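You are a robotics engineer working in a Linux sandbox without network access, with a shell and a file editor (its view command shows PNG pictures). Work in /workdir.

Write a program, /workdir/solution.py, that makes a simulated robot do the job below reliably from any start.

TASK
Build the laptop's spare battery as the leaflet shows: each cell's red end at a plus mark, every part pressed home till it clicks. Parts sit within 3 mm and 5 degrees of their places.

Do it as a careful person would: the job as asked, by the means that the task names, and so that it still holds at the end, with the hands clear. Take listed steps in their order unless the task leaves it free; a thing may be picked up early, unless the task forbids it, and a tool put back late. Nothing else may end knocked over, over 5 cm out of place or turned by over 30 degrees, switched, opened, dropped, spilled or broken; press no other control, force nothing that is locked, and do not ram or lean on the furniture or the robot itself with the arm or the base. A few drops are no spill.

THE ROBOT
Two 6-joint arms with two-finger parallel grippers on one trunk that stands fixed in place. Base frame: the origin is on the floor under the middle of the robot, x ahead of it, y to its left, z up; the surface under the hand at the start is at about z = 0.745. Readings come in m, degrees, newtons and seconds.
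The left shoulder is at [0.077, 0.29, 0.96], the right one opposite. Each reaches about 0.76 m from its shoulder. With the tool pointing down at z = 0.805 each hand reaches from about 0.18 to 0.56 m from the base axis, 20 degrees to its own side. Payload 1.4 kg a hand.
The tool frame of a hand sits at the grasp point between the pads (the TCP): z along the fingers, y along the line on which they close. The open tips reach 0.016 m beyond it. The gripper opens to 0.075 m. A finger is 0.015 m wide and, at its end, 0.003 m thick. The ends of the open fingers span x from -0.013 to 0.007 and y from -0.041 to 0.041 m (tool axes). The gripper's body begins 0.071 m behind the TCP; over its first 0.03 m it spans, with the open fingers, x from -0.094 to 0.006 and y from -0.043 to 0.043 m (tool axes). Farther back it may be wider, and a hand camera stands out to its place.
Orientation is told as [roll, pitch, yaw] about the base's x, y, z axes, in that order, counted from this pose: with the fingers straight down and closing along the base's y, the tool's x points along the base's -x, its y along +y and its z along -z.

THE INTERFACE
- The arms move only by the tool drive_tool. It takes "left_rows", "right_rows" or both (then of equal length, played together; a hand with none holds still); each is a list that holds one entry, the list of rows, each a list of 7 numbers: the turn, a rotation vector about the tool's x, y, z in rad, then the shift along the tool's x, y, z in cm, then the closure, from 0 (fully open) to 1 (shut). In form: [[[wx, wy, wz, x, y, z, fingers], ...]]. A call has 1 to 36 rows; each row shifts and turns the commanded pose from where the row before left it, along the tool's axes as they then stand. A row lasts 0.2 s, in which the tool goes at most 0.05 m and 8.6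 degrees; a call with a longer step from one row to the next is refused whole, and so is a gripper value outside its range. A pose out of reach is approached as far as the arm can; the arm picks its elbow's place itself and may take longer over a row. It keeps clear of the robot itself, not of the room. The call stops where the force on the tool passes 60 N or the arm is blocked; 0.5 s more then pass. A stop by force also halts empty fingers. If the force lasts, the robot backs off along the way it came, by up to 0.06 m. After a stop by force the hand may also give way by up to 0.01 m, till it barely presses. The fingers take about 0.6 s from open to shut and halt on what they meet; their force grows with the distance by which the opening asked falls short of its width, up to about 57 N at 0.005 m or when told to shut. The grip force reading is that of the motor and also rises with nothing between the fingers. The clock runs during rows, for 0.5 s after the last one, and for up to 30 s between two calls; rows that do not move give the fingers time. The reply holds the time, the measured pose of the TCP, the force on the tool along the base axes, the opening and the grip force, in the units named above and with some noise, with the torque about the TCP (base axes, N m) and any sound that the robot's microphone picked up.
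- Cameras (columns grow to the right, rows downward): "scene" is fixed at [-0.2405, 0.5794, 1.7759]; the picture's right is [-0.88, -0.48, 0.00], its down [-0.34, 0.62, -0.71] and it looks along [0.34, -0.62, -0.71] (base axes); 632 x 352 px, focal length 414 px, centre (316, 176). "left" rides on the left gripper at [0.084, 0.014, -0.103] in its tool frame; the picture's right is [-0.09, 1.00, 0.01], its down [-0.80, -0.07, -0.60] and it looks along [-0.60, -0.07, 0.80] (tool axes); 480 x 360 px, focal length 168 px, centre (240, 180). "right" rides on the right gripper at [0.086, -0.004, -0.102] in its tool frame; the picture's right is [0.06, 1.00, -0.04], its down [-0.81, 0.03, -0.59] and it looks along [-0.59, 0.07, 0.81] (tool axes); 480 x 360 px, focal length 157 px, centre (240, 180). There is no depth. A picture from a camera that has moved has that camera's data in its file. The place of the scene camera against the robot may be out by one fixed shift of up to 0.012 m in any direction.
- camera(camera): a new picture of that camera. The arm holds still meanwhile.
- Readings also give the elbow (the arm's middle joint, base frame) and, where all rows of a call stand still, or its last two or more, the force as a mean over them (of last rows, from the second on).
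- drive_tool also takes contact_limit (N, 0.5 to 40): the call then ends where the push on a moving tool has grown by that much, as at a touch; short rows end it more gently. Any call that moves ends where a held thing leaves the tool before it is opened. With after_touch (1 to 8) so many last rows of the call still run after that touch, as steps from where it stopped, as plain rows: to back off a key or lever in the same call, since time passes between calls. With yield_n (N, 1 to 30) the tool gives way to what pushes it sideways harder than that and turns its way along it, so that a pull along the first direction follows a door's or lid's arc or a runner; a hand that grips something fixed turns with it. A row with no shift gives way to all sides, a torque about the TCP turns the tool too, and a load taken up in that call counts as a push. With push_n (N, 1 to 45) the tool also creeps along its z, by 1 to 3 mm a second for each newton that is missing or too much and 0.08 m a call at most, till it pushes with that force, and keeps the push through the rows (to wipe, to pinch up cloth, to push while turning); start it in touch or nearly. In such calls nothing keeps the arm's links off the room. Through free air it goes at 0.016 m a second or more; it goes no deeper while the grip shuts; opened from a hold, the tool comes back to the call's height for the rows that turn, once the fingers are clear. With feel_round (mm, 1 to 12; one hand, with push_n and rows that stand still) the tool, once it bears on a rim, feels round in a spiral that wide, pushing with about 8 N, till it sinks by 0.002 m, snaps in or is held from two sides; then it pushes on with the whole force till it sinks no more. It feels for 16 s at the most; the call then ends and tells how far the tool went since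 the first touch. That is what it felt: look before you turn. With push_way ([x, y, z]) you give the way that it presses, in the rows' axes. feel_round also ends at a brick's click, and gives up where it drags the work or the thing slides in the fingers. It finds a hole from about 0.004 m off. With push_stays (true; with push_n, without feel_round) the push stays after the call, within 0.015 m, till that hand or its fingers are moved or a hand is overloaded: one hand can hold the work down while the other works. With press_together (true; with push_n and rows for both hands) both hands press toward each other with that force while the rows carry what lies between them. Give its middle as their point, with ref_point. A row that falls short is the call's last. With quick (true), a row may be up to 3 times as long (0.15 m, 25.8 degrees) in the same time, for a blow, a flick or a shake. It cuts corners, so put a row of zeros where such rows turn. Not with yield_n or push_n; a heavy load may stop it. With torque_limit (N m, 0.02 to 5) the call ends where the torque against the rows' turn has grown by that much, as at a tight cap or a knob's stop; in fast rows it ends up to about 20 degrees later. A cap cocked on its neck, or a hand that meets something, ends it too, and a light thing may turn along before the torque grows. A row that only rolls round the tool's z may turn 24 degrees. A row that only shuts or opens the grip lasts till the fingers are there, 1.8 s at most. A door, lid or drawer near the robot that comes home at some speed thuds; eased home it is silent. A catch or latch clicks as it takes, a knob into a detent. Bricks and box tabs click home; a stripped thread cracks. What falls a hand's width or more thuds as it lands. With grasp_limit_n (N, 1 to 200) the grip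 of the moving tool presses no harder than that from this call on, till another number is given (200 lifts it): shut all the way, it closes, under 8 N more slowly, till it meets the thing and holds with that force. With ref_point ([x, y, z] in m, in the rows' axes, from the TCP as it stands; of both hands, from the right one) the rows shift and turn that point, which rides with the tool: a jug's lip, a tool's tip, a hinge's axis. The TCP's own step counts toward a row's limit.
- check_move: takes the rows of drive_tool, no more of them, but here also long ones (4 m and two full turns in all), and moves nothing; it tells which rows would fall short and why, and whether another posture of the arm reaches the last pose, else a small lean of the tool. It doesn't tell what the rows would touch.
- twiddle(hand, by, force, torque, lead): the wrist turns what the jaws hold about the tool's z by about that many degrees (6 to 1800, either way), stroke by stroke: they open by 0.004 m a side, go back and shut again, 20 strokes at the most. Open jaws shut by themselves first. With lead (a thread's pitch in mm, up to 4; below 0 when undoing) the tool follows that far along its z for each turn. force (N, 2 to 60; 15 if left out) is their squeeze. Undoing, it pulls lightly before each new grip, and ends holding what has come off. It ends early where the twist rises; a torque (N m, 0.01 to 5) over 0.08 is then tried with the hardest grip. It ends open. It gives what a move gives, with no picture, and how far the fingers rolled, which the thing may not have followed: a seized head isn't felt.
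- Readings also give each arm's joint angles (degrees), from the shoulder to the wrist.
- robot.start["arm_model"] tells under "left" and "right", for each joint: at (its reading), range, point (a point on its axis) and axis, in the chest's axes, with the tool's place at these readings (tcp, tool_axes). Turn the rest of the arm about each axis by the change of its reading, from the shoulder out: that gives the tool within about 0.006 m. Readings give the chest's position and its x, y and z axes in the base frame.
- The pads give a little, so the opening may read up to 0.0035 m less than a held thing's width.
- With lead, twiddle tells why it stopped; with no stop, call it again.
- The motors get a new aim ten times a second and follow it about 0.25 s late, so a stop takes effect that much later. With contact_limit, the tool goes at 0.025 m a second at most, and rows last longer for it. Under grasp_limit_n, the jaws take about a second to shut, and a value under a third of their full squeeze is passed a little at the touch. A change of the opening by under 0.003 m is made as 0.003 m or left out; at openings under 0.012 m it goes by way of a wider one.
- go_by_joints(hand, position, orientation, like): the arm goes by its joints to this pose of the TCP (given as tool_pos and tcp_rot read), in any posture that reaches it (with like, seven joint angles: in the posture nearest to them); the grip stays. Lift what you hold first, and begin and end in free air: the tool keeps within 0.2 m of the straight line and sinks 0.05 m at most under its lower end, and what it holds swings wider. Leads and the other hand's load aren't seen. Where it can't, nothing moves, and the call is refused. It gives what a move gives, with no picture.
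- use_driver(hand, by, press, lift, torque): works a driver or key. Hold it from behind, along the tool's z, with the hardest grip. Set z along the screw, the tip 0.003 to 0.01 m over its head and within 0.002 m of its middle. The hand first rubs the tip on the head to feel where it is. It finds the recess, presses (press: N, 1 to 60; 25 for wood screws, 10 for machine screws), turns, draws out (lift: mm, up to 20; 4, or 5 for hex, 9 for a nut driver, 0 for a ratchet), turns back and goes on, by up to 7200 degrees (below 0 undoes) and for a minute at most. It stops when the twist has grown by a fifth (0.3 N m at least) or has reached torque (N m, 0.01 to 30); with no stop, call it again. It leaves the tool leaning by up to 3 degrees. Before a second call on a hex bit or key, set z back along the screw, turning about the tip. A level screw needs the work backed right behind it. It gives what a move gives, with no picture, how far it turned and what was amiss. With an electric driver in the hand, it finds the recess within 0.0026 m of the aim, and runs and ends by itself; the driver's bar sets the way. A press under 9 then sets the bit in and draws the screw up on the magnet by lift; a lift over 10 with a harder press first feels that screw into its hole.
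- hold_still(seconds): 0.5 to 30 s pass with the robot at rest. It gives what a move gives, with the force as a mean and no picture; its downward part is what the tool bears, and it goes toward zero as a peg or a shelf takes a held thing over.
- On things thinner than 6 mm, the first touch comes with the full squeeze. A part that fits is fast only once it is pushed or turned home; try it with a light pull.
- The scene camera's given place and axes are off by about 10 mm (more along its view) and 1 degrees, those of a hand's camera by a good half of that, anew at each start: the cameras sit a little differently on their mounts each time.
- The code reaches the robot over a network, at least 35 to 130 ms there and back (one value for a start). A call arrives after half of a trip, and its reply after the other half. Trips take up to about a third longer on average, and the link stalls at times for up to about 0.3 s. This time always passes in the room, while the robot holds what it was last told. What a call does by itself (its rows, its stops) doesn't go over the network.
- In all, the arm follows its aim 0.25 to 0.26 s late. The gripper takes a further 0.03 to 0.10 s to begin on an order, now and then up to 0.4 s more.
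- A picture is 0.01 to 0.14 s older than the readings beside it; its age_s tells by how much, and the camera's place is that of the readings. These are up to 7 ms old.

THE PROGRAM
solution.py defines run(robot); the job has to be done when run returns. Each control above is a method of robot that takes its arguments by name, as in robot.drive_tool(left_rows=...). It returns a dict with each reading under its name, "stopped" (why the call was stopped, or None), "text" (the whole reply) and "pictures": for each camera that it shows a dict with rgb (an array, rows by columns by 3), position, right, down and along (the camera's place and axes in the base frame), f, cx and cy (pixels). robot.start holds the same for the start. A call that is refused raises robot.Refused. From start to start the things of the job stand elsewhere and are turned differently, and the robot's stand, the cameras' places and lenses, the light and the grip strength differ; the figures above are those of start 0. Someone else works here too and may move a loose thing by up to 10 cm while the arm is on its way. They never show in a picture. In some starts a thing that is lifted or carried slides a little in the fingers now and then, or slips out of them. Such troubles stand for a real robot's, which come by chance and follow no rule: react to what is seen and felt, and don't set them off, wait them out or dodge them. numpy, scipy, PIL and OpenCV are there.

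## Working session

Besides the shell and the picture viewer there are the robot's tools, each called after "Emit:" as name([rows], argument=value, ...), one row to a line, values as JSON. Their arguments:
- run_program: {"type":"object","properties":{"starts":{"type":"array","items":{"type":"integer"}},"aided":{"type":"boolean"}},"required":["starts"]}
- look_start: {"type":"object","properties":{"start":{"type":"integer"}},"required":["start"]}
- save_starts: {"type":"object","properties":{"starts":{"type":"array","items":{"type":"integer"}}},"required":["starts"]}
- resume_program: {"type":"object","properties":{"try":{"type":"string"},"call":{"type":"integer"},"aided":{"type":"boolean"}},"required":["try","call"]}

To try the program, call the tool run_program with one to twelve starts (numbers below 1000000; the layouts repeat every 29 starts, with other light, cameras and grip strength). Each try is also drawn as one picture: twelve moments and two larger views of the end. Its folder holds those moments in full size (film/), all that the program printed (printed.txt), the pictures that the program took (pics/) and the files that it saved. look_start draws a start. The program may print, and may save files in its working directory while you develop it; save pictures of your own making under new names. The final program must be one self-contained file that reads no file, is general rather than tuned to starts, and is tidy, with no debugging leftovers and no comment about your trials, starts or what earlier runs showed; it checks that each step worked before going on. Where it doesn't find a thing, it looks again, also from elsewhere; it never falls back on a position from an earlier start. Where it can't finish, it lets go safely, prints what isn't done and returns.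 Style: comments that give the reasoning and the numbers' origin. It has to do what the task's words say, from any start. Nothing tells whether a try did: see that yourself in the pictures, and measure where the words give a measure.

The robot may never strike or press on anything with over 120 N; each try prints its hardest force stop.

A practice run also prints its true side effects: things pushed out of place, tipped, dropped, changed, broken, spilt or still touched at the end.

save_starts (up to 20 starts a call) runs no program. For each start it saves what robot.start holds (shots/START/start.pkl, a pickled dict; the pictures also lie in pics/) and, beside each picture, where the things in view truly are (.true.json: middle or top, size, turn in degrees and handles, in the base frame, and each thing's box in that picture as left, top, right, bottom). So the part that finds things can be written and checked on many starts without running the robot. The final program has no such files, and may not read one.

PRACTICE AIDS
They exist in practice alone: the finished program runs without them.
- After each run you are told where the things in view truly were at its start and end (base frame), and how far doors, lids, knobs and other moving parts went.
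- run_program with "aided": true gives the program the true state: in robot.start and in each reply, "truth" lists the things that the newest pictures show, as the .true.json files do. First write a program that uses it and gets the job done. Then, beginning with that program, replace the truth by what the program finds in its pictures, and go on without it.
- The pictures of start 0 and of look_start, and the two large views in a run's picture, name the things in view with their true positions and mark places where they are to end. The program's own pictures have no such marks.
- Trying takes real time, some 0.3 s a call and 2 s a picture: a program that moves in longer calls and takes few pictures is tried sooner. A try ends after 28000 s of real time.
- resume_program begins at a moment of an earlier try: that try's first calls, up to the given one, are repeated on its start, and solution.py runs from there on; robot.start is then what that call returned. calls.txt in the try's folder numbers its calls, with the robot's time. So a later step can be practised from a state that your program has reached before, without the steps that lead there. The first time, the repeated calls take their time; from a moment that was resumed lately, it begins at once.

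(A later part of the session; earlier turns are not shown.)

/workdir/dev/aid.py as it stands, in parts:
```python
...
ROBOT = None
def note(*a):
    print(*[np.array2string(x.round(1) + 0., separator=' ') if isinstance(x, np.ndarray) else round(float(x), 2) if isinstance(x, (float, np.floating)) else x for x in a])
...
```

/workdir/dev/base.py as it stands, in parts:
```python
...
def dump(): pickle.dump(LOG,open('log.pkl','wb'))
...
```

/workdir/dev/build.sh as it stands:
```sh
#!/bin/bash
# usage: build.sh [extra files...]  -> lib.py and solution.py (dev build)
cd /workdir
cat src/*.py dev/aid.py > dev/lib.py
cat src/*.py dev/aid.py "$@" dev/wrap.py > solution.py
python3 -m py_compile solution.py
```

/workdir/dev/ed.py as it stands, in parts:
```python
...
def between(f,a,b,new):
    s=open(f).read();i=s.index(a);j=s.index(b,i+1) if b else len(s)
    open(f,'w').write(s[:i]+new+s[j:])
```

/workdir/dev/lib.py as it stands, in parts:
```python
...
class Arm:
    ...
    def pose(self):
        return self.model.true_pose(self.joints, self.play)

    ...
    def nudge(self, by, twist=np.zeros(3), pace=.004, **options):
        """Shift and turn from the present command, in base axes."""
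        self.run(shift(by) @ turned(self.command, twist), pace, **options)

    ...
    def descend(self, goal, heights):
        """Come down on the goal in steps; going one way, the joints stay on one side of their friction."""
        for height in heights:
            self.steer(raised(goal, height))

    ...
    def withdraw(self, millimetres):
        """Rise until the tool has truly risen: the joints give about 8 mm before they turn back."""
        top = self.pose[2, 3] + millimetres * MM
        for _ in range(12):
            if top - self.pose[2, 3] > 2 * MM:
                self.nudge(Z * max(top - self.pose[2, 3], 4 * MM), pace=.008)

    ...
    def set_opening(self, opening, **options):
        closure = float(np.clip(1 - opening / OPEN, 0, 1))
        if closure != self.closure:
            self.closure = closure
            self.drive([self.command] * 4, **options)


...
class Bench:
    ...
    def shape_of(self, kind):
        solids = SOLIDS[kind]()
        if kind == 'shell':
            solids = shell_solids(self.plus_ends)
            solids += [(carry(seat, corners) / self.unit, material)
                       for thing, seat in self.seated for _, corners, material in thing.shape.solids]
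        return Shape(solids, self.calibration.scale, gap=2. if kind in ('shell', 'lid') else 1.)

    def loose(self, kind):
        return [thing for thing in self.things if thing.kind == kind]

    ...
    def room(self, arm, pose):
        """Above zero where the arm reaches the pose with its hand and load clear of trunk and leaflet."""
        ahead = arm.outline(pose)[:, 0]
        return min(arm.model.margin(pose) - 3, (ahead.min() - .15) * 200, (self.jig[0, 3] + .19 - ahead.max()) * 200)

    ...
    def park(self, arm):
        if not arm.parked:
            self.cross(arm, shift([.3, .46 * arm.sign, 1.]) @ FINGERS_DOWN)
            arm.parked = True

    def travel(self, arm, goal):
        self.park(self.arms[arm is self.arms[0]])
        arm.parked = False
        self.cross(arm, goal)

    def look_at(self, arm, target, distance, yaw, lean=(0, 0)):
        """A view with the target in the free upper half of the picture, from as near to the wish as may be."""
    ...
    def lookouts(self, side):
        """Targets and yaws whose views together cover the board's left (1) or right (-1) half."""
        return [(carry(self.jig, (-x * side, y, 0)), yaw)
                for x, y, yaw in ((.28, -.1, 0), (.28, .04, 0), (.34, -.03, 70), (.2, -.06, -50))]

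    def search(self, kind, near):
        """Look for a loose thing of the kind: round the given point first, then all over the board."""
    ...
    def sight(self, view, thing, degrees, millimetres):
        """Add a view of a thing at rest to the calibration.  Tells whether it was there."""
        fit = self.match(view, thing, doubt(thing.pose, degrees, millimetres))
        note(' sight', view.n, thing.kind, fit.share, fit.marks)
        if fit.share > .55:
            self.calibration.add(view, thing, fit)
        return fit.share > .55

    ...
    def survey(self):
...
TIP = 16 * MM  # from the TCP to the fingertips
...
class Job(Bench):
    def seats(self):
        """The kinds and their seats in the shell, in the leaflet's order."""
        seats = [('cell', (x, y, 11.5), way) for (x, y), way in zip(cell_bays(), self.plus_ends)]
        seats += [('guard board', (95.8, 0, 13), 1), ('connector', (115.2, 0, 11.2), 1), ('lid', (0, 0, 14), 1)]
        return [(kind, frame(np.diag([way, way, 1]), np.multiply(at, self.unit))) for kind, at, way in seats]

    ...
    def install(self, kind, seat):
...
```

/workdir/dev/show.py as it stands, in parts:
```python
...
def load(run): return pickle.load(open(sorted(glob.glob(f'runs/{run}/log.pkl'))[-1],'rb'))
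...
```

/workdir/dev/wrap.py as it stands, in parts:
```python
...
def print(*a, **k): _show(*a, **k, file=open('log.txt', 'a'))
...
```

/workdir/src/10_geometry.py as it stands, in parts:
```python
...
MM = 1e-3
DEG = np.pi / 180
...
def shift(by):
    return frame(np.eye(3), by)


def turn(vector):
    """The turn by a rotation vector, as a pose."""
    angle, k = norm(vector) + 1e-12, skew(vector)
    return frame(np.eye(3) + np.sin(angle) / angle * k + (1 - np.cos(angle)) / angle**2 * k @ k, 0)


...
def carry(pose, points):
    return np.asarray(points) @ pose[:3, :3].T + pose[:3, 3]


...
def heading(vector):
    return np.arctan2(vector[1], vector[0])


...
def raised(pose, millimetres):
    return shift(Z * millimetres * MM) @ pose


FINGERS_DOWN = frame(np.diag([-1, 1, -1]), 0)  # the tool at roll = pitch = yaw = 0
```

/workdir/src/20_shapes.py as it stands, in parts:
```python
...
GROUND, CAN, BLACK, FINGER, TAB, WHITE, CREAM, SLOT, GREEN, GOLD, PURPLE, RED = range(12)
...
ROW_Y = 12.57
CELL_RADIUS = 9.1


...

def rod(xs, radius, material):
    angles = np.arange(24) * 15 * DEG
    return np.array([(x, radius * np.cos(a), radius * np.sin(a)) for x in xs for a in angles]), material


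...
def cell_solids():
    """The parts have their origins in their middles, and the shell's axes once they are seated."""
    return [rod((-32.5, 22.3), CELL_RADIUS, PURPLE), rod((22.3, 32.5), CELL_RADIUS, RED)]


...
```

Emit:
run_program(starts=[1], aided=true)

```text
start 1: the program ran to its end; ended at 118 s after 70 calls; force stops 0; side effects: none; picture: runs/016_start1/film.png
truly, at the start (base frame, m): battery cell middle [0.375, 0.365, 0.758], turned 42.0 degrees; battery cell middle [0.419, 0.338, 0.758], turned 85.0 degrees; battery cell middle [0.535, 0.363, 0.758], turned 91.0 degrees; battery cell middle [0.381, 0.187, 0.758], turned -43.0 degrees; battery cell middle [0.452, 0.171, 0.758], turned -53.0 degrees; battery cell middle [0.498, 0.258, 0.758], turned -5.0 degrees; guard board middle [0.306, -0.281, 0.757], turned 109.0 degrees; battery connector middle [0.414, -0.219, 0.756], turned -144.0 degrees; battery lid middle [0.499, -0.262, 0.758], turned 78.0 degrees; water bottle middle [0.039, 0.697, 0.951], turned 43.0 degrees; lid middle [0.039, 0.697, 1.054], turned 43.0 degrees; teal battery work board middle [0.446, 0.007, 0.746], turned -94.0 degrees; battery shell middle [0.485, 0.005, 0.758], turned -94.0 degrees
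truly, at the end (base frame, m): battery cell middle [0.375, 0.365, 0.758], turned 42.0 degrees; battery cell middle [0.419, 0.338, 0.758], turned 85.0 degrees; battery cell middle [0.535, 0.363, 0.758], turned 91.0 degrees; battery cell middle [0.381, 0.187, 0.758], turned -43.0 degrees; battery cell middle [0.452, 0.171, 0.758], turned -53.0 degrees; battery cell middle [0.498, 0.258, 0.758], turned -5.0 degrees; guard board middle [0.306, -0.281, 0.757], turned 109.0 degrees; battery connector middle [0.414, -0.219, 0.756], turned -144.0 degrees; battery lid middle [0.499, -0.262, 0.758], turned 78.0 degrees; battery shell middle [0.485, 0.005, 0.758], turned -94.0 degrees; teal battery work board middle [0.446, 0.007, 0.746], turned -94.0 degrees; lid middle [0.039, 0.697, 1.054], turned 43.0 degrees; water bottle middle [0.039, 0.697, 0.951], turned 43.0 degrees; battery leaflet middle [0.783, -0.101, 0.872], turned -111.0 degrees
     ~~~~^^^^^^^
  File "solution.py", line 1415, in run
    note('=====', kind, checkpoint(job))
                        ~~~~~~~~~~^^^^^
  File "solution.py", line 1441, in checkpoint
    pickle.dump(job, open('state%d.pkl' % ROBOT.n, 'wb'))
    ~~~~~~~~~~~^^^^^^^^^^^^^^^^^^^^^^^^^^^^^^^^^^^^^^^^^^
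_pickle.PicklingError: Can't pickle <class '<run_path>.Job'>: import of module '<run_path>' failed
```

```bash
cd /workdir && wc runs/016_start1/log.txt; grep -v "census\|sight" runs/016_start1/log.txt | cut -c1-200 | head -70
```

```text
 132  912 5081 runs/016_start1/log.txt
fingers 0.74 [-0.1  0.  -0.2]
left [ 0.1 -0.5 -0.2  0.  -3.3 -6.7  0.  -0.1  0.6 -0.4  1.5  1.2  4.7  7.9 -0.1] 93.04 745.42 748.14
fingers 0.7 [ 0.2 -0.5  0.8]
right [ 0.9 -0.1 -0.1  5.3 -6.1 -7.1 -0.9  0.6 -0.3  2.6  0.5  2.   4.6  7.  -0.1] 93.04 746.15 748.87
plus [11.2 14.  14.  10.9 14.5 14.3]
Traceback (most recent call last):
  File "solution.py", line 1475, in run
    try: _run(ROBOT)
         ~~~~^^^^^^^
  File "solution.py", line 1415, in run
    note('=====', kind, checkpoint(job))
                        ~~~~~~~~~~^^^^^
  File "solution.py", line 1441, in checkpoint
    pickle.dump(job, open('state%d.pkl' % ROBOT.n, 'wb'))
    ~~~~~~~~~~~^^^^^^^^^^^^^^^^^^^^^^^^^^^^^^^^^^^^^^^^^^
_pickle.PicklingError: Can't pickle <class '<run_path>.Job'>: import of module '<run_path>' failed

cpu 17
```

```bash
cd /workdir && python3 - <<'E'
from dev.ed import *
between('dev/aid.py','def checkpoint',None,'''class _P(pickle.Pickler):
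    def persistent_id(s, o):
        if o is ROBOT and o is not None: return 'ROBOT'
        return o.__name__ if isinstance(o, type) and globals().get(o.__name__) is o else None
class _UP(pickle.Unpickler):
    def persistent_load(s, n): return globals()[n]
def checkpoint(job):
    s = job.calibration.sightings
    if job.seated: job.calibration.sightings = []
    _P(open('state%d.pkl' % ROBOT.n, 'wb')).dump(job)
    job.calibration.sightings = s
    return 'call %d t %d' % (ROBOT.n, ROBOT.last.get('time', 0))
def restore(f): return _UP(open(f, 'rb') if isinstance(f, str) else f).load()
''')
E
cat > dev/resume.sh <<'E'
#!/bin/bash
# resume.sh RUN CALL : dev build that continues from a checkpoint
cd /workdir
dev/build.sh
python3 - $1 $2 > /tmp/res.py <<'P'
import sys,base64,zlib,io
from dev.lib import *
from dev.lib import _P
j=restore(f'runs/{sys.argv[1]}/state{sys.argv[2]}.pkl');j.calibration.sightings=[];b=io.BytesIO();_P(b).dump(j)
print(f'''
def experiment(robot):
    import base64, zlib, io
    job = restore(io.BytesIO(zlib.decompress(base64.b64decode({base64.b64encode(zlib.compress(b.getvalue()))}))))
    for a in job.arms: a.robot = robot
    for t in job.things: t.shape = job.shape_of(t.kind)
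    for kind, seat in job.seats()[len(job.seated):]:
        note('=====', kind, checkpoint(job))
        job.install(kind, seat)
    for arm in job.arms: job.park(arm)
''')
P
dev/build.sh /tmp/res.py
E
chmod +x dev/resume.sh; dev/build.sh; grep "census\|sight" runs/016_start1/log.txt | awk '{printf "%s %s %s %s %s; ", substr($1,1,1),$2,substr($3,1,1),$4,$5}'
```

```text
c 3 s 0.64 0.15; c 3 s 0.85 0.79; c 3 s 0.49 -0.13; c 3 s 0.41 -0.09; c 3 s 0.28 0.05; c 3 s 0.3 -0.04; c 3 s 0.67 -0.02; c 3 s 0.63 -0.0; s 5 s 0.82 0.77; s 7 s 0.86 0.71; s 9 s 0.86 0.75; s 12 s 0.88 0.8; s 15 s 0.86 0.78; s 17 s 0.86 0.86; s 20 s 0.86 0.86; s 25 s 0.89 0.78; s 30 s 0.7 0.89; c 32 c 0.9 0.63; c 32 c 0.71 0.01; c 32 c 0.91 0.77; c 32 c 0.69 -0.01; c 32 c 1.0 0.79; c 32 c 0.77 0.0; c 34 c 0.99 0.86; c 34 c 0.74 -0.01; c 34 c 0.98 0.91; c 34 c 0.74 0.0; c 34 c 0.99 0.89; c 34 c 0.66 -0.0; c 34 c 0.99 0.69; c 34 c 0.74 0.02; c 36 c 0.94 0.91; c 36 c 0.7 -0.0; c 36 c 1.0 0.7; c 36 c 0.72 0.02; c 38 c 0.96 0.88; c 38 c 0.76 -0.0; c 38 c 0.95 0.87; c 38 c 0.68 -0.02; c 38 c 0.9 0.6; c 38 c 0.69 0.04; c 38 c 0.87 0.73; c 38 c 0.58 -0.0; c 38 c 0.81 0.61; c 38 c 0.61 -0.02; s 32 c 0 0; s 32 c 0.9 0.63; s 32 c 1.0 0.79; s 32 c 0.91 0.77; s 32 c 0 0; s 32 c 0 0; s 34 c 0.97 0.88; s 34 c 0 0; s 34 c 0 0; s 34 c 0.99 0.69; s 34 c 1.0 0.86; s 34 c 0.92 0.91; s 36 c 0.94 0.91; s 36 c 0.99 0.65; s 36 c 0 0; s 36 c 1.0 0.7; s 36 c 0 0; s 36 c 0 0; s 38 c 0.91 0.87; s 38 c 0.82 0.61; s 38 c 0.9 0.6; s 38 c 0.86 0.73; s 38 c 0.94 0.87; s 38 c 0.99 0.88; s 41 s 0.82 0.81; s 43 s 0.85 0.84; s 45 s 0.9 0.78; s 47 s 0.83 0.82; s 49 s 0.82 0.72; s 51 s 0.87 0.59; s 54 s 0.81 0.83; s 58 s 0.9 0.79; s 62 s 0.77 0.46; c 64 l 1.0 0.89; c 64 l 0.83 0.24; c 64 l 0.17 0.06; c 64 l 0.13 -0.02; c 64 l 0.38 0.27; c 64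 l 0.4 -0.25; c 64 l 0.1 0.41; c 64 l 0.09 0.07; c 66 l 1.0 0.89; c 66 l 0.77 0.23; c 66 l 0.81 0.86; c 66 l 0.68 0.12; c 66 l 0.14 0.17; c 66 l 0.14 -0.12; c 66 l 0.11 0.37; c 66 l 0.12 0.09; c 68 l 1.0 0.91; c 68 l 0.78 0.18; c 68 l 0.76 0.82; c 68 l 0.7 0.19; c 68 l 0.15 0.05; c 68 l 0.14 -0.2; c 68 l 0.22 0.12; c 68 l 0.33 0.21; c 70 l 0.99 0.89; c 70 l 0.78 0.15; c 70 l 0.74 0.78; c 70 l 0.66 0.07; c 70 l 0.22 0.01; c 70 l 0.22 0.05; c 70 l 0.41 -0.07; c 70 l 0.5 -0.15; s 64 l 1.0 0.89; s 66 l 1.0 0.88; s 68 l 1.0 0.91; s 70 l 0.99 0.89; 
```

Emit:
run_program(starts=[1], aided=true)

```text
start 1: the program ran to its end; ended at 313 s after 221 calls; force stops 0; side effects: the hand isn't clear of bp cell5; picture: runs/017_start1/film.png
truly, at the start (base frame, m): battery cell middle [0.375, 0.365, 0.758], turned 42.0 degrees; battery cell middle [0.419, 0.338, 0.758], turned 85.0 degrees; battery cell middle [0.535, 0.363, 0.758], turned 91.0 degrees; battery cell middle [0.381, 0.187, 0.758], turned -43.0 degrees; battery cell middle [0.452, 0.171, 0.758], turned -53.0 degrees; battery cell middle [0.498, 0.258, 0.758], turned -5.0 degrees; guard board middle [0.306, -0.281, 0.757], turned 109.0 degrees; battery connector middle [0.414, -0.219, 0.756], turned -144.0 degrees; battery lid middle [0.499, -0.262, 0.758], turned 78.0 degrees; water bottle middle [0.039, 0.697, 0.951], turned 43.0 degrees; lid middle [0.039, 0.697, 1.054], turned 43.0 degrees; teal battery work board middle [0.446, 0.007, 0.746], turned -94.0 degrees; battery shell middle [0.485, 0.005, 0.758], turned -94.0 degrees
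truly, at the end (base frame, m): battery cell middle [0.376, 0.364, 0.758], turned 42.0 degrees; battery cell middle [0.421, 0.338, 0.758], turned 85.0 degrees; battery cell middle [0.537, 0.363, 0.758], turned 91.0 degrees; battery cell middle [0.382, 0.188, 0.758], turned -43.0 degrees; battery cell middle [0.407, 0.079, 0.758], turned -94.0 degrees; battery cell middle [0.498, 0.256, 0.758], turned -5.0 degrees; guard board middle [0.306, -0.281, 0.757], turned 109.0 degrees; battery connector middle [0.414, -0.219, 0.756], turned -143.0 degrees; battery lid middle [0.499, -0.262, 0.758], turned 78.0 degrees; teal battery work board middle [0.446, 0.007, 0.746], turned -94.0 degrees; battery shell middle [0.485, 0.005, 0.758], turned -94.0 degrees; battery leaflet middle [0.783, -0.101, 0.872], turned -111.0 degrees
Traceback (most recent call last):
  File "solution.py", line 1481, in run
    try: _run(ROBOT)
         ~~~~^^^^^^^
  File "solution.py", line 1416, in run
    job.install(kind, seat)
    ~~~~~~~~~~~^^^^^^^^^^^^
  File "solution.py", line 1408, in install
    raise Trouble('; '.join(dict.fromkeys(failures)))
<run_path>.Trouble
```

```bash
cd /workdir && wc runs/017_start1/log.txt; grep -v "census\|sight" runs/017_start1/log.txt | tr -s ' '| cut -c1-200 | sed -n 6,60p;  grep "====\|TROUBLE\|heard" runs/017_start1/log.txt | cut -c1-200
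```

```text
 168 1312 6797 runs/017_start1/log.txt
===== cell call 68 t 0
PLAN cell 57.15 inf left [0. 1. 0.] -0.01 0 0 True
 watch 72 cell 0.86 0.55 [ 0. -0.8 0.1 -0.4 -0.5 0.6]
 watch 75 cell 0.84 0.5 [ 0. -0.9 0.1 -0.6 -0.4 0.3]
 z 10.06
 grip 15.8 16.9 [ 0.1 0.2 -0.1 2. -0.7 2. ]
 held 85 0.74 0.56 False [ 0. 0. 0.1 0.3 -0.2 0.1] [ 0. 9.1 -0.1 4.3 -0.1 -1.4]
PLAN cell 56.97 inf left [0. 1. 0.] 0.0 0 0 True
 watch 106 cell 0.89 0.88 [ 0. -0.1 -0.2 2.8 0.5 -1. ]
 watch 109 cell 0.9 0.82 [ 0. -0.2 0.1 0.6 -0.2 -0.6]
 z 7.32
 grip 16.2 16.9 [ 0.1 0.2 -0.3 0.6 -1. 1.7]
 held 116 0.83 0.76 False [ 0. -1.1 0.8 0.3 -0.2 0.1] [ 0. 0.2 0.8 1.6 -0.2 -0.7]
PLAN cell 56.97 inf left [0. 1. 0.] 0.0 0 0 True
 watch 130 cell 0.9 0.9 [ 0. -0.1 0. -0.6 -0.1 -1.2]
 watch 133 cell 0.91 0.83 [ 0. -0.2 0. 0.5 -0.2 -0.7]
 z 7.0
 grip 15.8 16.9 [-0.1 -0.3 0. 0. 0.7 0.7]
 held 141 0.83 0.79 False [ 0. -1.3 0.1 1. -0.1 0.2] [ 0. -0.5 0.1 1.6 -0.1 -0.1]
PLAN cell 56.97 inf left [0. 1. 0.] 0.0 0 0 True
 watch 154 cell 0.91 0.9 [ 0. -0.1 -0.1 -1.9 -0.6 -1.2]
 watch 157 cell 0.89 0.84 [ 0. -0.2 0.1 0.5 0.1 -0.5]
 z 7.23
 grip 15.8 16.9 [ 0.3 0. -0.1 0.4 -0.9 0.5]
 held 164 0.84 0.78 False [ 0. -1.4 0.2 0.5 -0.1 0.2] [ 0. -1.4 0.3 1. -0.1 -0.3]
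PLAN cell 56.97 inf left [0. 1. 0.] 0.0 0 0 True
 watch 177 cell 0.89 0.9 [ 0. -0.1 0. -1.6 -0.8 -1.4]
 watch 180 cell 0.9 0.83 [ 0. -0.2 0. 0.5 -0.5 -0.6]
 z 6.92
 grip 15.8 16.9 [ 0.3 0. -0.1 0.4 -0.2 1.7]
 held 188 0.84 0.77 False [ 0. -1.5 0.1 0.8 -0.1 0.3] [ 0. 0.2 0.1 1.8 -0.1 -0.1]
PLAN cell 56.97 inf left [0. 1. 0.] 0.0 0 0 True
 watch 201 cell 0.9 0.89 [ 0. -0.1 -0.3 -1.1 -0.1 -1.2]
 watch 204 cell 0.89 0.83 [ 0. -0.2 0. 0.7 0.1 -0.5]
 z 7.3
 grip 15.8 16.9 [ 0. -0.1 -0.2 0. -0.3 1. ]
 held 212 0.85 0.79 False [ 0. -1.4 0.1 0.8 -0.1 0.3] [ 0. 1.9 -0.1 3.3 -0.1 -0.9]
Traceback (most recent call last):
 File "solution.py", line 1481, in run
 try: _run(ROBOT)
 ~~~~^^^^^^^
 File "solution.py", line 1416, in run
 job.install(kind, seat)
 ~~~~~~~~~~~^^^^^^^^^^^^
 File "solution.py", line 1408, in install
 raise Trouble('; '.join(dict.fromkeys(failures)))
<run_path>.Trouble

cpu 24
===== cell call 68 t 0
```

```bash
cd /workdir && python3 -m dev.show 017_start1 75,85,133,141 5 195,95,290,245; python3 -m dev.c 017_start1 70 86 | cut -c1-170
```

```text
70 r  12 [ 104.1 -194.1 -110.6] 127.3 [ 310.7 -460.5  998.5] [-0.8, -2.3, 2.7] 0.0749 [0.4, -0.1, -0.9] ([0.306, -0.281, 0.757], 109.0, 0)
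71 l  17 [-273.3 -189.4  191.1] 131.4 [450.8 173.9 820.5] [-1.5, -0.8, -53.3] 0.031 [-0.1, 0.8, 0.3] ([0.452, 0.171, 0.758], -53.0, 0)
73 l  6 [-1.6 -0.5 20.7] 133.4 [453.4 170.8 799.5] [-1.1, -1.5, -53.6] 0.031 [0.0, 0.3, 0.0] ([0.452, 0.171, 0.758], -53.0, 0)
74 l  3 [ 0.8 -1.  10.1] 134.7 [452.9 170.1 791.4] [-1.0, -1.6, -53.7] 0.031 [0.3, -0.7, 1.5] ([0.452, 0.171, 0.758], -53.0, 0)
76 l  3 [ 1.3 -0.4  8.9] 136.1 [451.2 170.6 781.7] [-1.2, -1.8, -53.8] 0.031 [0.2, 0.7, 1.4] ([0.452, 0.171, 0.758], -53.0, 0)
77 l  2 [0.9 0.4 6.9] 137.2 [448.4 169.7 772.5] [-1.5, -2.1, -53.9] 0.031 [-1.5, 0.4, -0.3] ([0.452, 0.171, 0.758], -53.0, 0)
78 l  1 [-0.1  1.6  1.7] 138.0 [449.1 171.3 772.1] [-1.5, -2.1, -53.7] 0.031 [-1.4, 0.3, 0.7] ([0.452, 0.171, 0.758], -53.0, 0)
79 l  1 [-0.   1.5  2.3] 138.9 [452.7 171.6 770.1] [-1.2, -2.9, -53.4] 0.031 [0.8, -0.2, 0.2] ([0.452, 0.171, 0.758], -53.0, 0)
80 l  1 [ 1.  -0.3  0.3] 139.7 [452.7 171.9 769.6] [-1.2, -2.8, -53.3] 0.031 [0.3, 0.0, 0.4] ([0.452, 0.171, 0.758], -53.0, 0)
81 l  1 [ 0.9 -0.4 -0. ] 140.5 [450.5 173.  767.5] [-1.2, -2.5, -53.4] 0.031 [0.8, -0.2, 0.4] ([0.452, 0.171, 0.758], -53.0, 0)
82 l {'grasp_limit_n': 40} 4 [0. 0. 0.] 142.8 [449.5 173.7 767.7] [-1.4, -2.3, -53.3] 0.0158 [-2.1, 0.7, -0.3] ([0.451, 0.17, 0.758], -52.0, 2)
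83 l  6 [ -1.8  -1.1 -44.9] 144.6 [448.5 174.2 808.3] [-1.8, -1.7, -53.2] 0.0158 [0.1, 0.1, -1.7] ([0.45, 0.171, 0.798], -52.0, 2)
84 l  1 [-0.2 -0.1 -4.5] 145.5 [448.8 173.6 812.3] [-1.7, -1.8, -53.3] 0.0158 [-1.5, 0.3, -0.4] ([0.451, 0.17, 0.802], -52.0, 2)
86 l  1 [-0.2 -0.1 -5.3] 146.6 [448.  173.8 817.9] [-1.7, -1.8, -53.3] 0.0158 [0.1, 0.6, -0.2] ([0.45, 0.171, 0.808], -52.0, 2)
```

View /workdir/v/a.png

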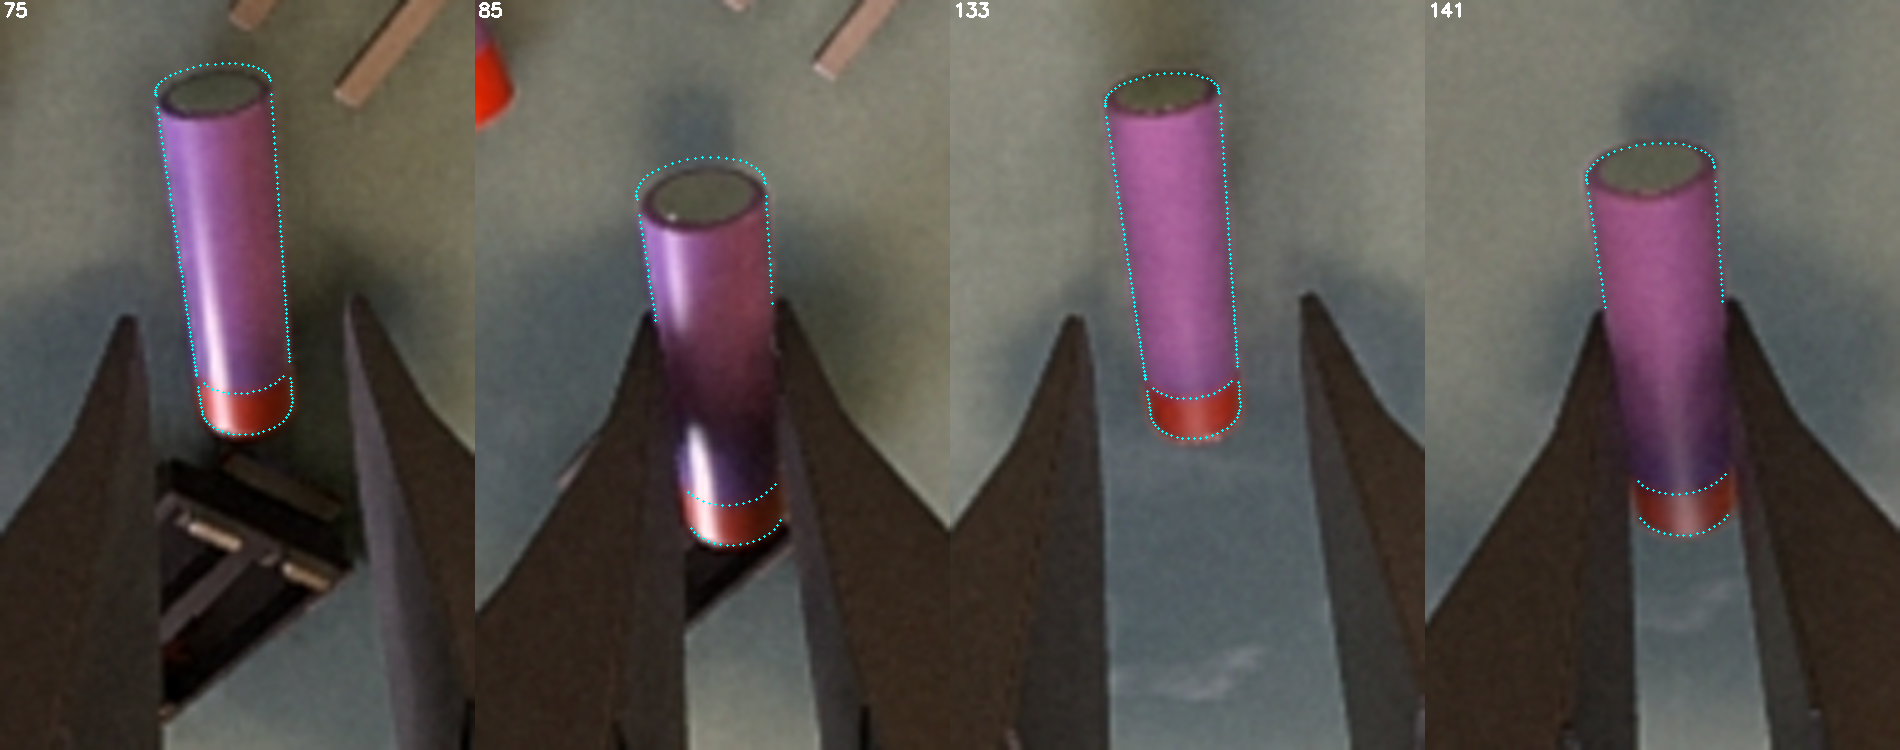

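```bash
cd /workdir && cat > dev/x4.py <<'E'
def experiment(robot):
    job = Job(robot); job.survey(); note(checkpoint(job)); T = []
    def touch(arm, xy, z0):
        yaw = heading(np.r_[xy, 0] - arm.model.base)
        g = shift([*xy, z0 + TIP]) @ turn(yaw * Z) @ FINGERS_DOWN
        if job.room(arm, g) < 0: return
        arm.set_opening(.008); job.travel(arm, raised(g, 25)); arm.descend(g, (14, 9)); out = []
        for i in range(14):
            arm.nudge(-1.5 * MM * Z); out.append(((arm.pose[2, 3] - TIP) / MM, arm.force[2]))
            if arm.force[2] > 5: break
        note('touch', arm.side, np.array(xy) * 1e3, z0 / MM, *np.array(out[-7:])); T.append((arm.side, xy, out)); arm.withdraw(30); arm.set_opening(.075)
    for arm in job.arms[::-1]:
        touch(arm, carry(job.jig, (0, -.08, 0))[:2], job.board)
        if arm.sign < 0:
            for kind in ('guard board', 'connector'):
                try: job.search(kind, job.lookouts(-1)[0][0])
                except Trouble as e: note(e)
        things = job.loose('cell')[:3] if arm.sign > 0 else job.loose('lid') + job.loose('guard board') + job.loose('connector')
        for t in things:
            for yaw in (-80, -20, 40, 100):
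                v = job.look_at(arm, t.pose[:3, 3], .17, yaw); job.sight(v, t, 2, 3)
    note(checkpoint(job)); pickle.dump(T, open('touch.pkl', 'wb'))
E
python3 - <<'E'
from dev.ed import *
sub('src/20_shapes.py','''def rod(xs, radius, material):
    angles = np.arange(24) * 15 * DEG
    return np.array([(x, radius * np.cos(a), radius * np.sin(a)) for x in xs for a in angles]), material''','''def rod(sections, material):
    angles = np.arange(24) * 15 * DEG
    return np.array([(x, radius * np.cos(a), radius * np.sin(a)) for x, radius in sections for a in angles]), material''',
'''    return [rod((-32.5, 22.3), CELL_RADIUS, PURPLE), rod((22.3, 32.5), CELL_RADIUS, RED)]''','''    return [rod([(-32.1, 8.1), (-32, 8.1)], GROUND),  # the bare minus end mirrors the board
            rod([(-32, 8.1), (-31.3, 9.1), (22.3, 9.1)], PURPLE), rod([(22.3, 9.1), (31.8, 9.1)], RED)]''','CELL_RADIUS = 9.1\n','')
E
dev/build.sh dev/x4.py
```

```text
(no output)
```

Emit:
run_program(starts=[1,4,5,7], aided=true)

```text
start 1: the program ran to its end; ended at 309 s after 175 calls; force stops 0; side effects: none; picture: runs/018_start1/film.png
truly, at the start (base frame, m): battery cell middle [0.375, 0.365, 0.758], turned 42.0 degrees; battery cell middle [0.419, 0.338, 0.758], turned 85.0 degrees; battery cell middle [0.535, 0.363, 0.758], turned 91.0 degrees; battery cell middle [0.381, 0.187, 0.758], turned -43.0 degrees; battery cell middle [0.452, 0.171, 0.758], turned -53.0 degrees; battery cell middle [0.498, 0.258, 0.758], turned -5.0 degrees; guard board middle [0.306, -0.281, 0.757], turned 109.0 degrees; battery connector middle [0.414, -0.219, 0.756], turned -144.0 degrees; battery lid middle [0.499, -0.262, 0.758], turned 78.0 degrees; water bottle middle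 [0.039, 0.697, 0.951], turned 43.0 degrees; lid middle [0.039, 0.697, 1.054], turned 43.0 degrees; teal battery work board middle [0.446, 0.007, 0.746], turned -94.0 degrees; battery shell middle [0.485, 0.005, 0.758], turned -94.0 degrees
truly, at the end (base frame, m): battery cell middle [0.376, 0.364, 0.758], turned 42.0 degrees; battery cell middle [0.421, 0.338, 0.758], turned 85.0 degrees; battery cell middle [0.537, 0.363, 0.758], turned 91.0 degrees; battery cell middle [0.382, 0.188, 0.758], turned -43.0 degrees; battery cell middle [0.453, 0.172, 0.758], turned -53.0 degrees; battery cell middle [0.498, 0.256, 0.758], turned -5.0 degrees; guard board middle [0.306, -0.281, 0.757], turned 109.0 degrees; battery connector middle [0.414, -0.219, 0.756], turned -143.0 degrees; battery lid middle [0.536, -0.224, 0.758], turned 78.0 degrees; teal battery work board middle [0.446, 0.007, 0.746], turned -94.0 degrees; battery shell middle [0.485, 0.005, 0.758], turned -94.0 degrees

start 4: the program ran to its end; ended at 315 s after 182 calls; force stops 0; side effects: none; picture: runs/018_start4/film.png
truly, at the start (base frame, m): battery cell middle [0.293, 0.33, 0.766], turned 91.0 degrees; battery cell middle [0.349, 0.331, 0.766], turned -89.0 degrees; battery cell middle [0.402, 0.4, 0.766], turned -128.0 degrees; battery cell middle [0.294, 0.242, 0.766], turned 91.0 degrees; battery cell middle [0.351, 0.244, 0.766], turned -89.0 degrees; battery cell middle [0.503, 0.239, 0.766], turned -153.0 degrees; guard board middle [0.257, -0.218, 0.764], turned 61.0 degrees; battery connector middle [0.32, -0.226, 0.764], turned -20.0 degrees; battery lid middle [0.413, -0.291, 0.766], turned -99.0 degrees; teal battery work board middle [0.37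, 0.024, 0.754], turned -89.0 degrees; battery shell middle [0.407, 0.025, 0.766], turned -89.0 degrees
truly, at the end (base frame, m): battery cell middle [0.293, 0.33, 0.766], turned 91.0 degrees; battery cell middle [0.349, 0.331, 0.766], turned -89.0 degrees; battery cell middle [0.402, 0.4, 0.766], turned -128.0 degrees; battery cell middle [0.294, 0.242, 0.766], turned 91.0 degrees; battery cell middle [0.351, 0.244, 0.766], turned -89.0 degrees; battery cell middle [0.504, 0.239, 0.766], turned -153.0 degrees; guard board middle [0.257, -0.218, 0.764], turned 61.0 degrees; battery connector middle [0.32, -0.226, 0.764], turned -19.0 degrees; battery lid middle [0.413, -0.291, 0.766], turned -99.0 degrees; battery leaflet middle [0.714, 0.13, 0.879], turned -87.0 degrees; battery shell middle [0.407, 0.025, 0.766], turned -89.0 degrees; teal battery work board middle [0.37, 0.024, 0.754], turned -89.0 degrees

start 5: the program ran to its end; ended at 314 s after 187 calls; force stops 0; side effects: none; picture: runs/018_start5/film.png
truly, at the start (base frame, m): battery cell middle [0.252, 0.303, 0.765], turned -155.0 degrees; battery cell middle [0.348, 0.308, 0.765], turned -160.0 degrees; battery cell middle [0.479, 0.265, 0.765], turned -177.0 degrees; battery cell middle [0.278, 0.145, 0.766], turned 87.0 degrees; battery cell middle [0.366, 0.194, 0.765], turned 73.0 degrees; battery cell middle [0.491, 0.208, 0.765], turned 7.0 degrees; battery connector middle [0.23, -0.33, 0.764], turned 0.0 degrees; battery lid middle [0.421, -0.411, 0.766], turned 96.0 degrees; battery shell middle [0.375, -0.079, 0.765], turned -93.0 degrees; teal battery work board middle [0.337, -0.077, 0.754], turned -93.0 degrees; battery leaflet middle [0.694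, -0.056, 0.879], turned -97.0 degrees
truly, at the end (base frame, m): battery cell middle [0.252, 0.303, 0.766], turned -155.0 degrees; battery cell middle [0.348, 0.308, 0.766], turned -160.0 degrees; battery cell middle [0.479, 0.265, 0.765], turned -177.0 degrees; battery cell middle [0.278, 0.145, 0.766], turned 87.0 degrees; battery cell middle [0.366, 0.194, 0.766], turned 73.0 degrees; battery cell middle [0.491, 0.208, 0.765], turned 7.0 degrees; guard board middle [0.253, -0.441, 0.764], turned 130.0 degrees; battery connector middle [0.23, -0.33, 0.764], turned 1.0 degrees; battery lid middle [0.421, -0.411, 0.766], turned 96.0 degrees; teal battery work board middle [0.337, -0.077, 0.754], turned -93.0 degrees; battery shell middle [0.375, -0.079, 0.765], turned -93.0 degrees; battery leaflet middle [0.694, -0.056, 0.879], turned -97.0 degrees

start 7: the program ran to its end; ended at 203 s after 108 calls; force stops 0; side effects: none; picture: runs/018_start7/film.png
truly, at the start (base frame, m): battery cell middle [0.263, 0.19, 0.768], turned -92.0 degrees; battery cell middle [0.323, 0.188, 0.768], turned 88.0 degrees; battery cell middle [0.429, 0.243, 0.768], turned 43.0 degrees; battery cell middle [0.28, 0.067, 0.768], turned -104.0 degrees; battery cell middle [0.32, 0.103, 0.768], turned 88.0 degrees; battery cell middle [0.465, 0.11, 0.768], turned 45.0 degrees; battery connector middle [0.228, -0.38, 0.767], turned 125.0 degrees; battery lid middle [0.384, -0.425, 0.769], turned -9.0 degrees; battery shell middle [0.369, -0.113, 0.768], turned -92.0 degrees; teal battery work board middle [0.329, -0.112, 0.756], turned -92.0 degrees; battery leaflet middle [0.668, -0.218, 0.881], turned -83.0 degrees; hinge pack middle [0.525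, -0.38, 0.63], turned -47.0 degrees; socket pack middle [0.584, -0.318, 0.631], turned -44.0 degrees
truly, at the end (base frame, m): battery cell middle [0.263, 0.19, 0.768], turned -92.0 degrees; battery cell middle [0.323, 0.188, 0.768], turned 88.0 degrees; battery cell middle [0.428, 0.244, 0.768], turned 43.0 degrees; battery cell middle [0.278, 0.068, 0.768], turned -104.0 degrees; battery cell middle [0.32, 0.103, 0.768], turned 88.0 degrees; battery cell middle [0.464, 0.111, 0.768], turned 45.0 degrees; guard board middle [0.18, -0.415, 0.767], turned 3.0 degrees; battery connector middle [0.228, -0.38, 0.767], turned 123.0 degrees; battery lid middle [0.384, -0.425, 0.769], turned -9.0 degrees; teal battery work board middle [0.329, -0.112, 0.756], turned -92.0 degrees; battery shell middle [0.369, -0.113, 0.768], turned -92.0 degrees; hinge pack middle [0.525, -0.38, 0.63], turned -47.0 degrees; water bottle middle [-0.114, 0.564, 0.96], turned 31.0 degrees; lid middle [-0.114, 0.564, 1.064], turned 31.0 degrees; socket pack middle [0.584, -0.318, 0.631], turned -44.0 degrees; parcel tray middle [0.584, -0.318, 0.624], turned -44.0 degrees
^^^^^^^^^^^^^^^^^^^^^
  File "solution.py", line 708, in swing
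    self.drive([on_arc(share, pull) for share in np.cumsum(speeds) / speeds.sum()])
    ~~~~~~~~~~^^^^^^^^^^^^^^^^^^^^^^^^^^^^^^^^^^^^^^^^^^^^^^^^^^^^^^^^^^^^^^^^^^^^^
  File "solution.py", line 636, in drive
    raise Trouble(reply['stopped'] or f'the {self.side} arm could not reach')
<run_path>.Trouble: the right arm could not reach
```

```bash
cd /workdir && for s in 1 4 5 7; do grep -v "census\|sight\|fingers\|plus" runs/018_start$s/log.txt | tr -s ' '| cut -c1-200; done
```

```text
left [ 0.1 -0.4 -0.2 -0.2 -3.2 -6.7 0. 0.1 0.3 -0.5 1.3 1.1 5.3 7.9 -0.1] 93.34 746.33 747.38
right [ 0.9 0. -0.1 5.2 -6.1 -7.2 -1. 0.6 -0.3 2.6 0.5 1.9 5.4 8.3 -0.1] 93.16 747.02 748.37
call 64 t 0
touch right [421.3 0.7] 747.02 [748.6 1.4] [749.3 1. ] [748.7 2.5] [748.6 3.8] [748.4 4.1] [748.5 3.8] [748.4 5.3]
 identify 90 guard board [15.6 7.8 7.8 7.3] [0. 0. 1.] [ 294.9 -284.9 756.2]
 identify 95 guard board [32.7 15.3 11.3 11.3] [0. 0. 1.] [ 295.4 -285.2 756.4]
 identify 102 connector [15.8 13.5 12.5 9.6] [1. 0. 0.] [ 405.1 -225.3 752.9]
 identify 105 connector [32.3 27.3 25.7 19.2] [1. 0. 0.] [ 404.9 -224.3 753.8]
touch left [421.3 0.7] 747.02 [749. 0.4] [748.8 3.2] [748.5 3.9] [749.2 2.9] [748.9 3.2] [748.5 3.9] [748.5 5.4]
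call 175 t 0
cpu 32
left [-0.2 0.1 -0.2 -8.1 -0.3 12.8 0. 0. -0.2 4.1 1.7 0.8 6.7 6.8 -0.2] 93.96 758.98 761.31
right [-0.1 0. -0.1 0.4 -0.4 -4.4 0.6 0.5 -0.2 2.2 -0.3 -1.7 8.3 7.9 -0.1] 93.61 756.56 757.93
call 64 t 0
touch right [330.4 9.5] 756.56 [758.9 0.4] [757.9 1.5] [757.8 1.5] [757.6 2.8] [757.4 4.8] [757.6 3.1] [757.4 5.4]
 identify 89 guard board [15.9 7.9 5.8 5.8] [0. 0. 1.] [ 245.9 -215.7 764.7]
 identify 94 guard board [30.4 14.4 12. 12. ] [0. 0. 1.] [ 246.5 -215.7 765.2]
 identify 101 connector [14.7 14.6 10.2 9.2] [0. 0. 1.] [ 311.1 -223.3 761.3]
 identify 104 connector [30.9 27.5 23.6 17.9] [1. 0. 0.] [ 310. -222.4 762.3]
 identify 107 connector [47.5 41.4 35.6 26.9] [1. 0. 0.] [ 309.8 -223.3 762.7]
touch left [330.4 9.5] 756.56 [758.5 1.5] [758.4 2.4] [758.2 2.7] [757.9 2.7] [757.9 4.1] [757.7 5. ] [757.6 6.5]
call 182 t 0
cpu 33
left [ 0.2 0.5 0. 0.9 -3.1 -4.2 0. 0.4 -0.8 -0.1 -1.1 0.5 6.5 8. -0.2] 93.73 756.79 759.39
right [ 0.1 0.3 -0.4 2.9 -4.2 -5.9 0. 0.1 0.6 -3.5 -1.6 1. 6.7 7.4 -0.1] 93.33 753.81 754.52
call 68 t 0
touch right [307.3 -84.1] 753.81 [756. -0.3] [755. 0.4] [754.6 2.1] [754. 2.8] [754.1 2.1] [754.5 4.5] [754.5 6.2]
 identify 92 guard board [16. 7.2 7.2 6.4] [0. 0. 1.] [ 262.7 -437.2 761.6]
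 identify 97 guard board [31.8 17.2 17.2 14.2] [0. 0. 1.] [ 263.2 -437.9 762.1]
 identify 104 connector [15.1 13.6 10.6 8.7] [1. 0. 0.] [ 239.9 -327. 759.3]
 identify 107 connector [32.9 27.8 23.8 18.7] [1. 0. 0.] [ 240.7 -326.2 759.1]
touch left [307.3 -84.1] 753.81 [755.6 3.3] [755.3 3.1] [755.4 4.2] [755.5 4. ] [755.5 2.6] [755.4 3.6] [755.1 6.9]
call 187 t 0
cpu 34
left [-0.3 -0.1 -0.1 -2.6 2.5 -0.5 0. 0.4 0.1 -1.1 -1.9 2.4 4.6 7.5 -0.1] 95.79 756.32 758.73
right [ 0.1 0. -0.3 -0.7 -6.3 11.1 -0.3 0.4 -0.2 0.1 0.5 -2.7 8. 8.6 -0.2] 95.81 756.67 759.01
call 63 t 0
touch right [ 292. -104.3] 756.67 [760.4 0.6] [758.5 -0.7] [758.2 2.3] [758.2 2.7] [758.1 3.9] [758. 4.7] [758. 5.9]
 identify 88 guard board [17.7 8. 7.4 7.4] [0. 0. 1.] [ 178.1 -419.4 768.2]
 identify 93 guard board [26.7 16.9 15.2 14. ] [0. 0. 1.] [ 177.6 -420.2 767.6]
 identify 97 connector [14.3 11.7 11.3 10.4] [1. 0. 0.] [ 225.3 -384.4 764.5]
 identify 99 connector [30.9 24.2 21. 20. ] [1. 0. 0.] [ 224.8 -384.1 764.9]
 [108] ["right hand out of reach, approached as far as the arm can: row 30 (row 30: the arm would meet the robot's body; short by 0.008 m and 2.0 degrees)"]
Traceback (most recent call last):
 File "solution.py", line 1503, in run
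 try: _run(ROBOT)
 ~~~~^^^^^^^
 File "solution.py", line 1471, in experiment
 File "solution.py", line 913, in look_at
 self.travel(arm, pose)
 ~~~~~~~~~~~^^^^^^^^^^^
 File "solution.py", line 902, in travel
 self.cross(arm, goal)
 ~~~~~~~~~~^^^^^^^^^^^
 File "solution.py", line 890, in cross
 arm.swing(raised(goal, sink), lambda pose: self.room(arm, pose))
 ~~~~~~~~~^^^^^^^^^^^^^^^^^^^^^^^^^^^^^^^^^^^^^^^^^^^^^^^^^^^^^^^
 File "solution.py", line 708, in swing
 self.drive([on_arc(share, pull) for share in np.cumsum(speeds) / speeds.sum()])
 ~~~~~~~~~~^^^^^^^^^^^^^^^^^^^^^^^^^^^^^^^^^^^^^^^^^^^^^^^^^^^^^^^^^^^^^^^^^^^^^
 File "solution.py", line 636, in drive
 raise Trouble(reply['stopped'] or f'the {self.side} arm could not reach')
<run_path>.Trouble: the right arm could not reach

cpu 32
```

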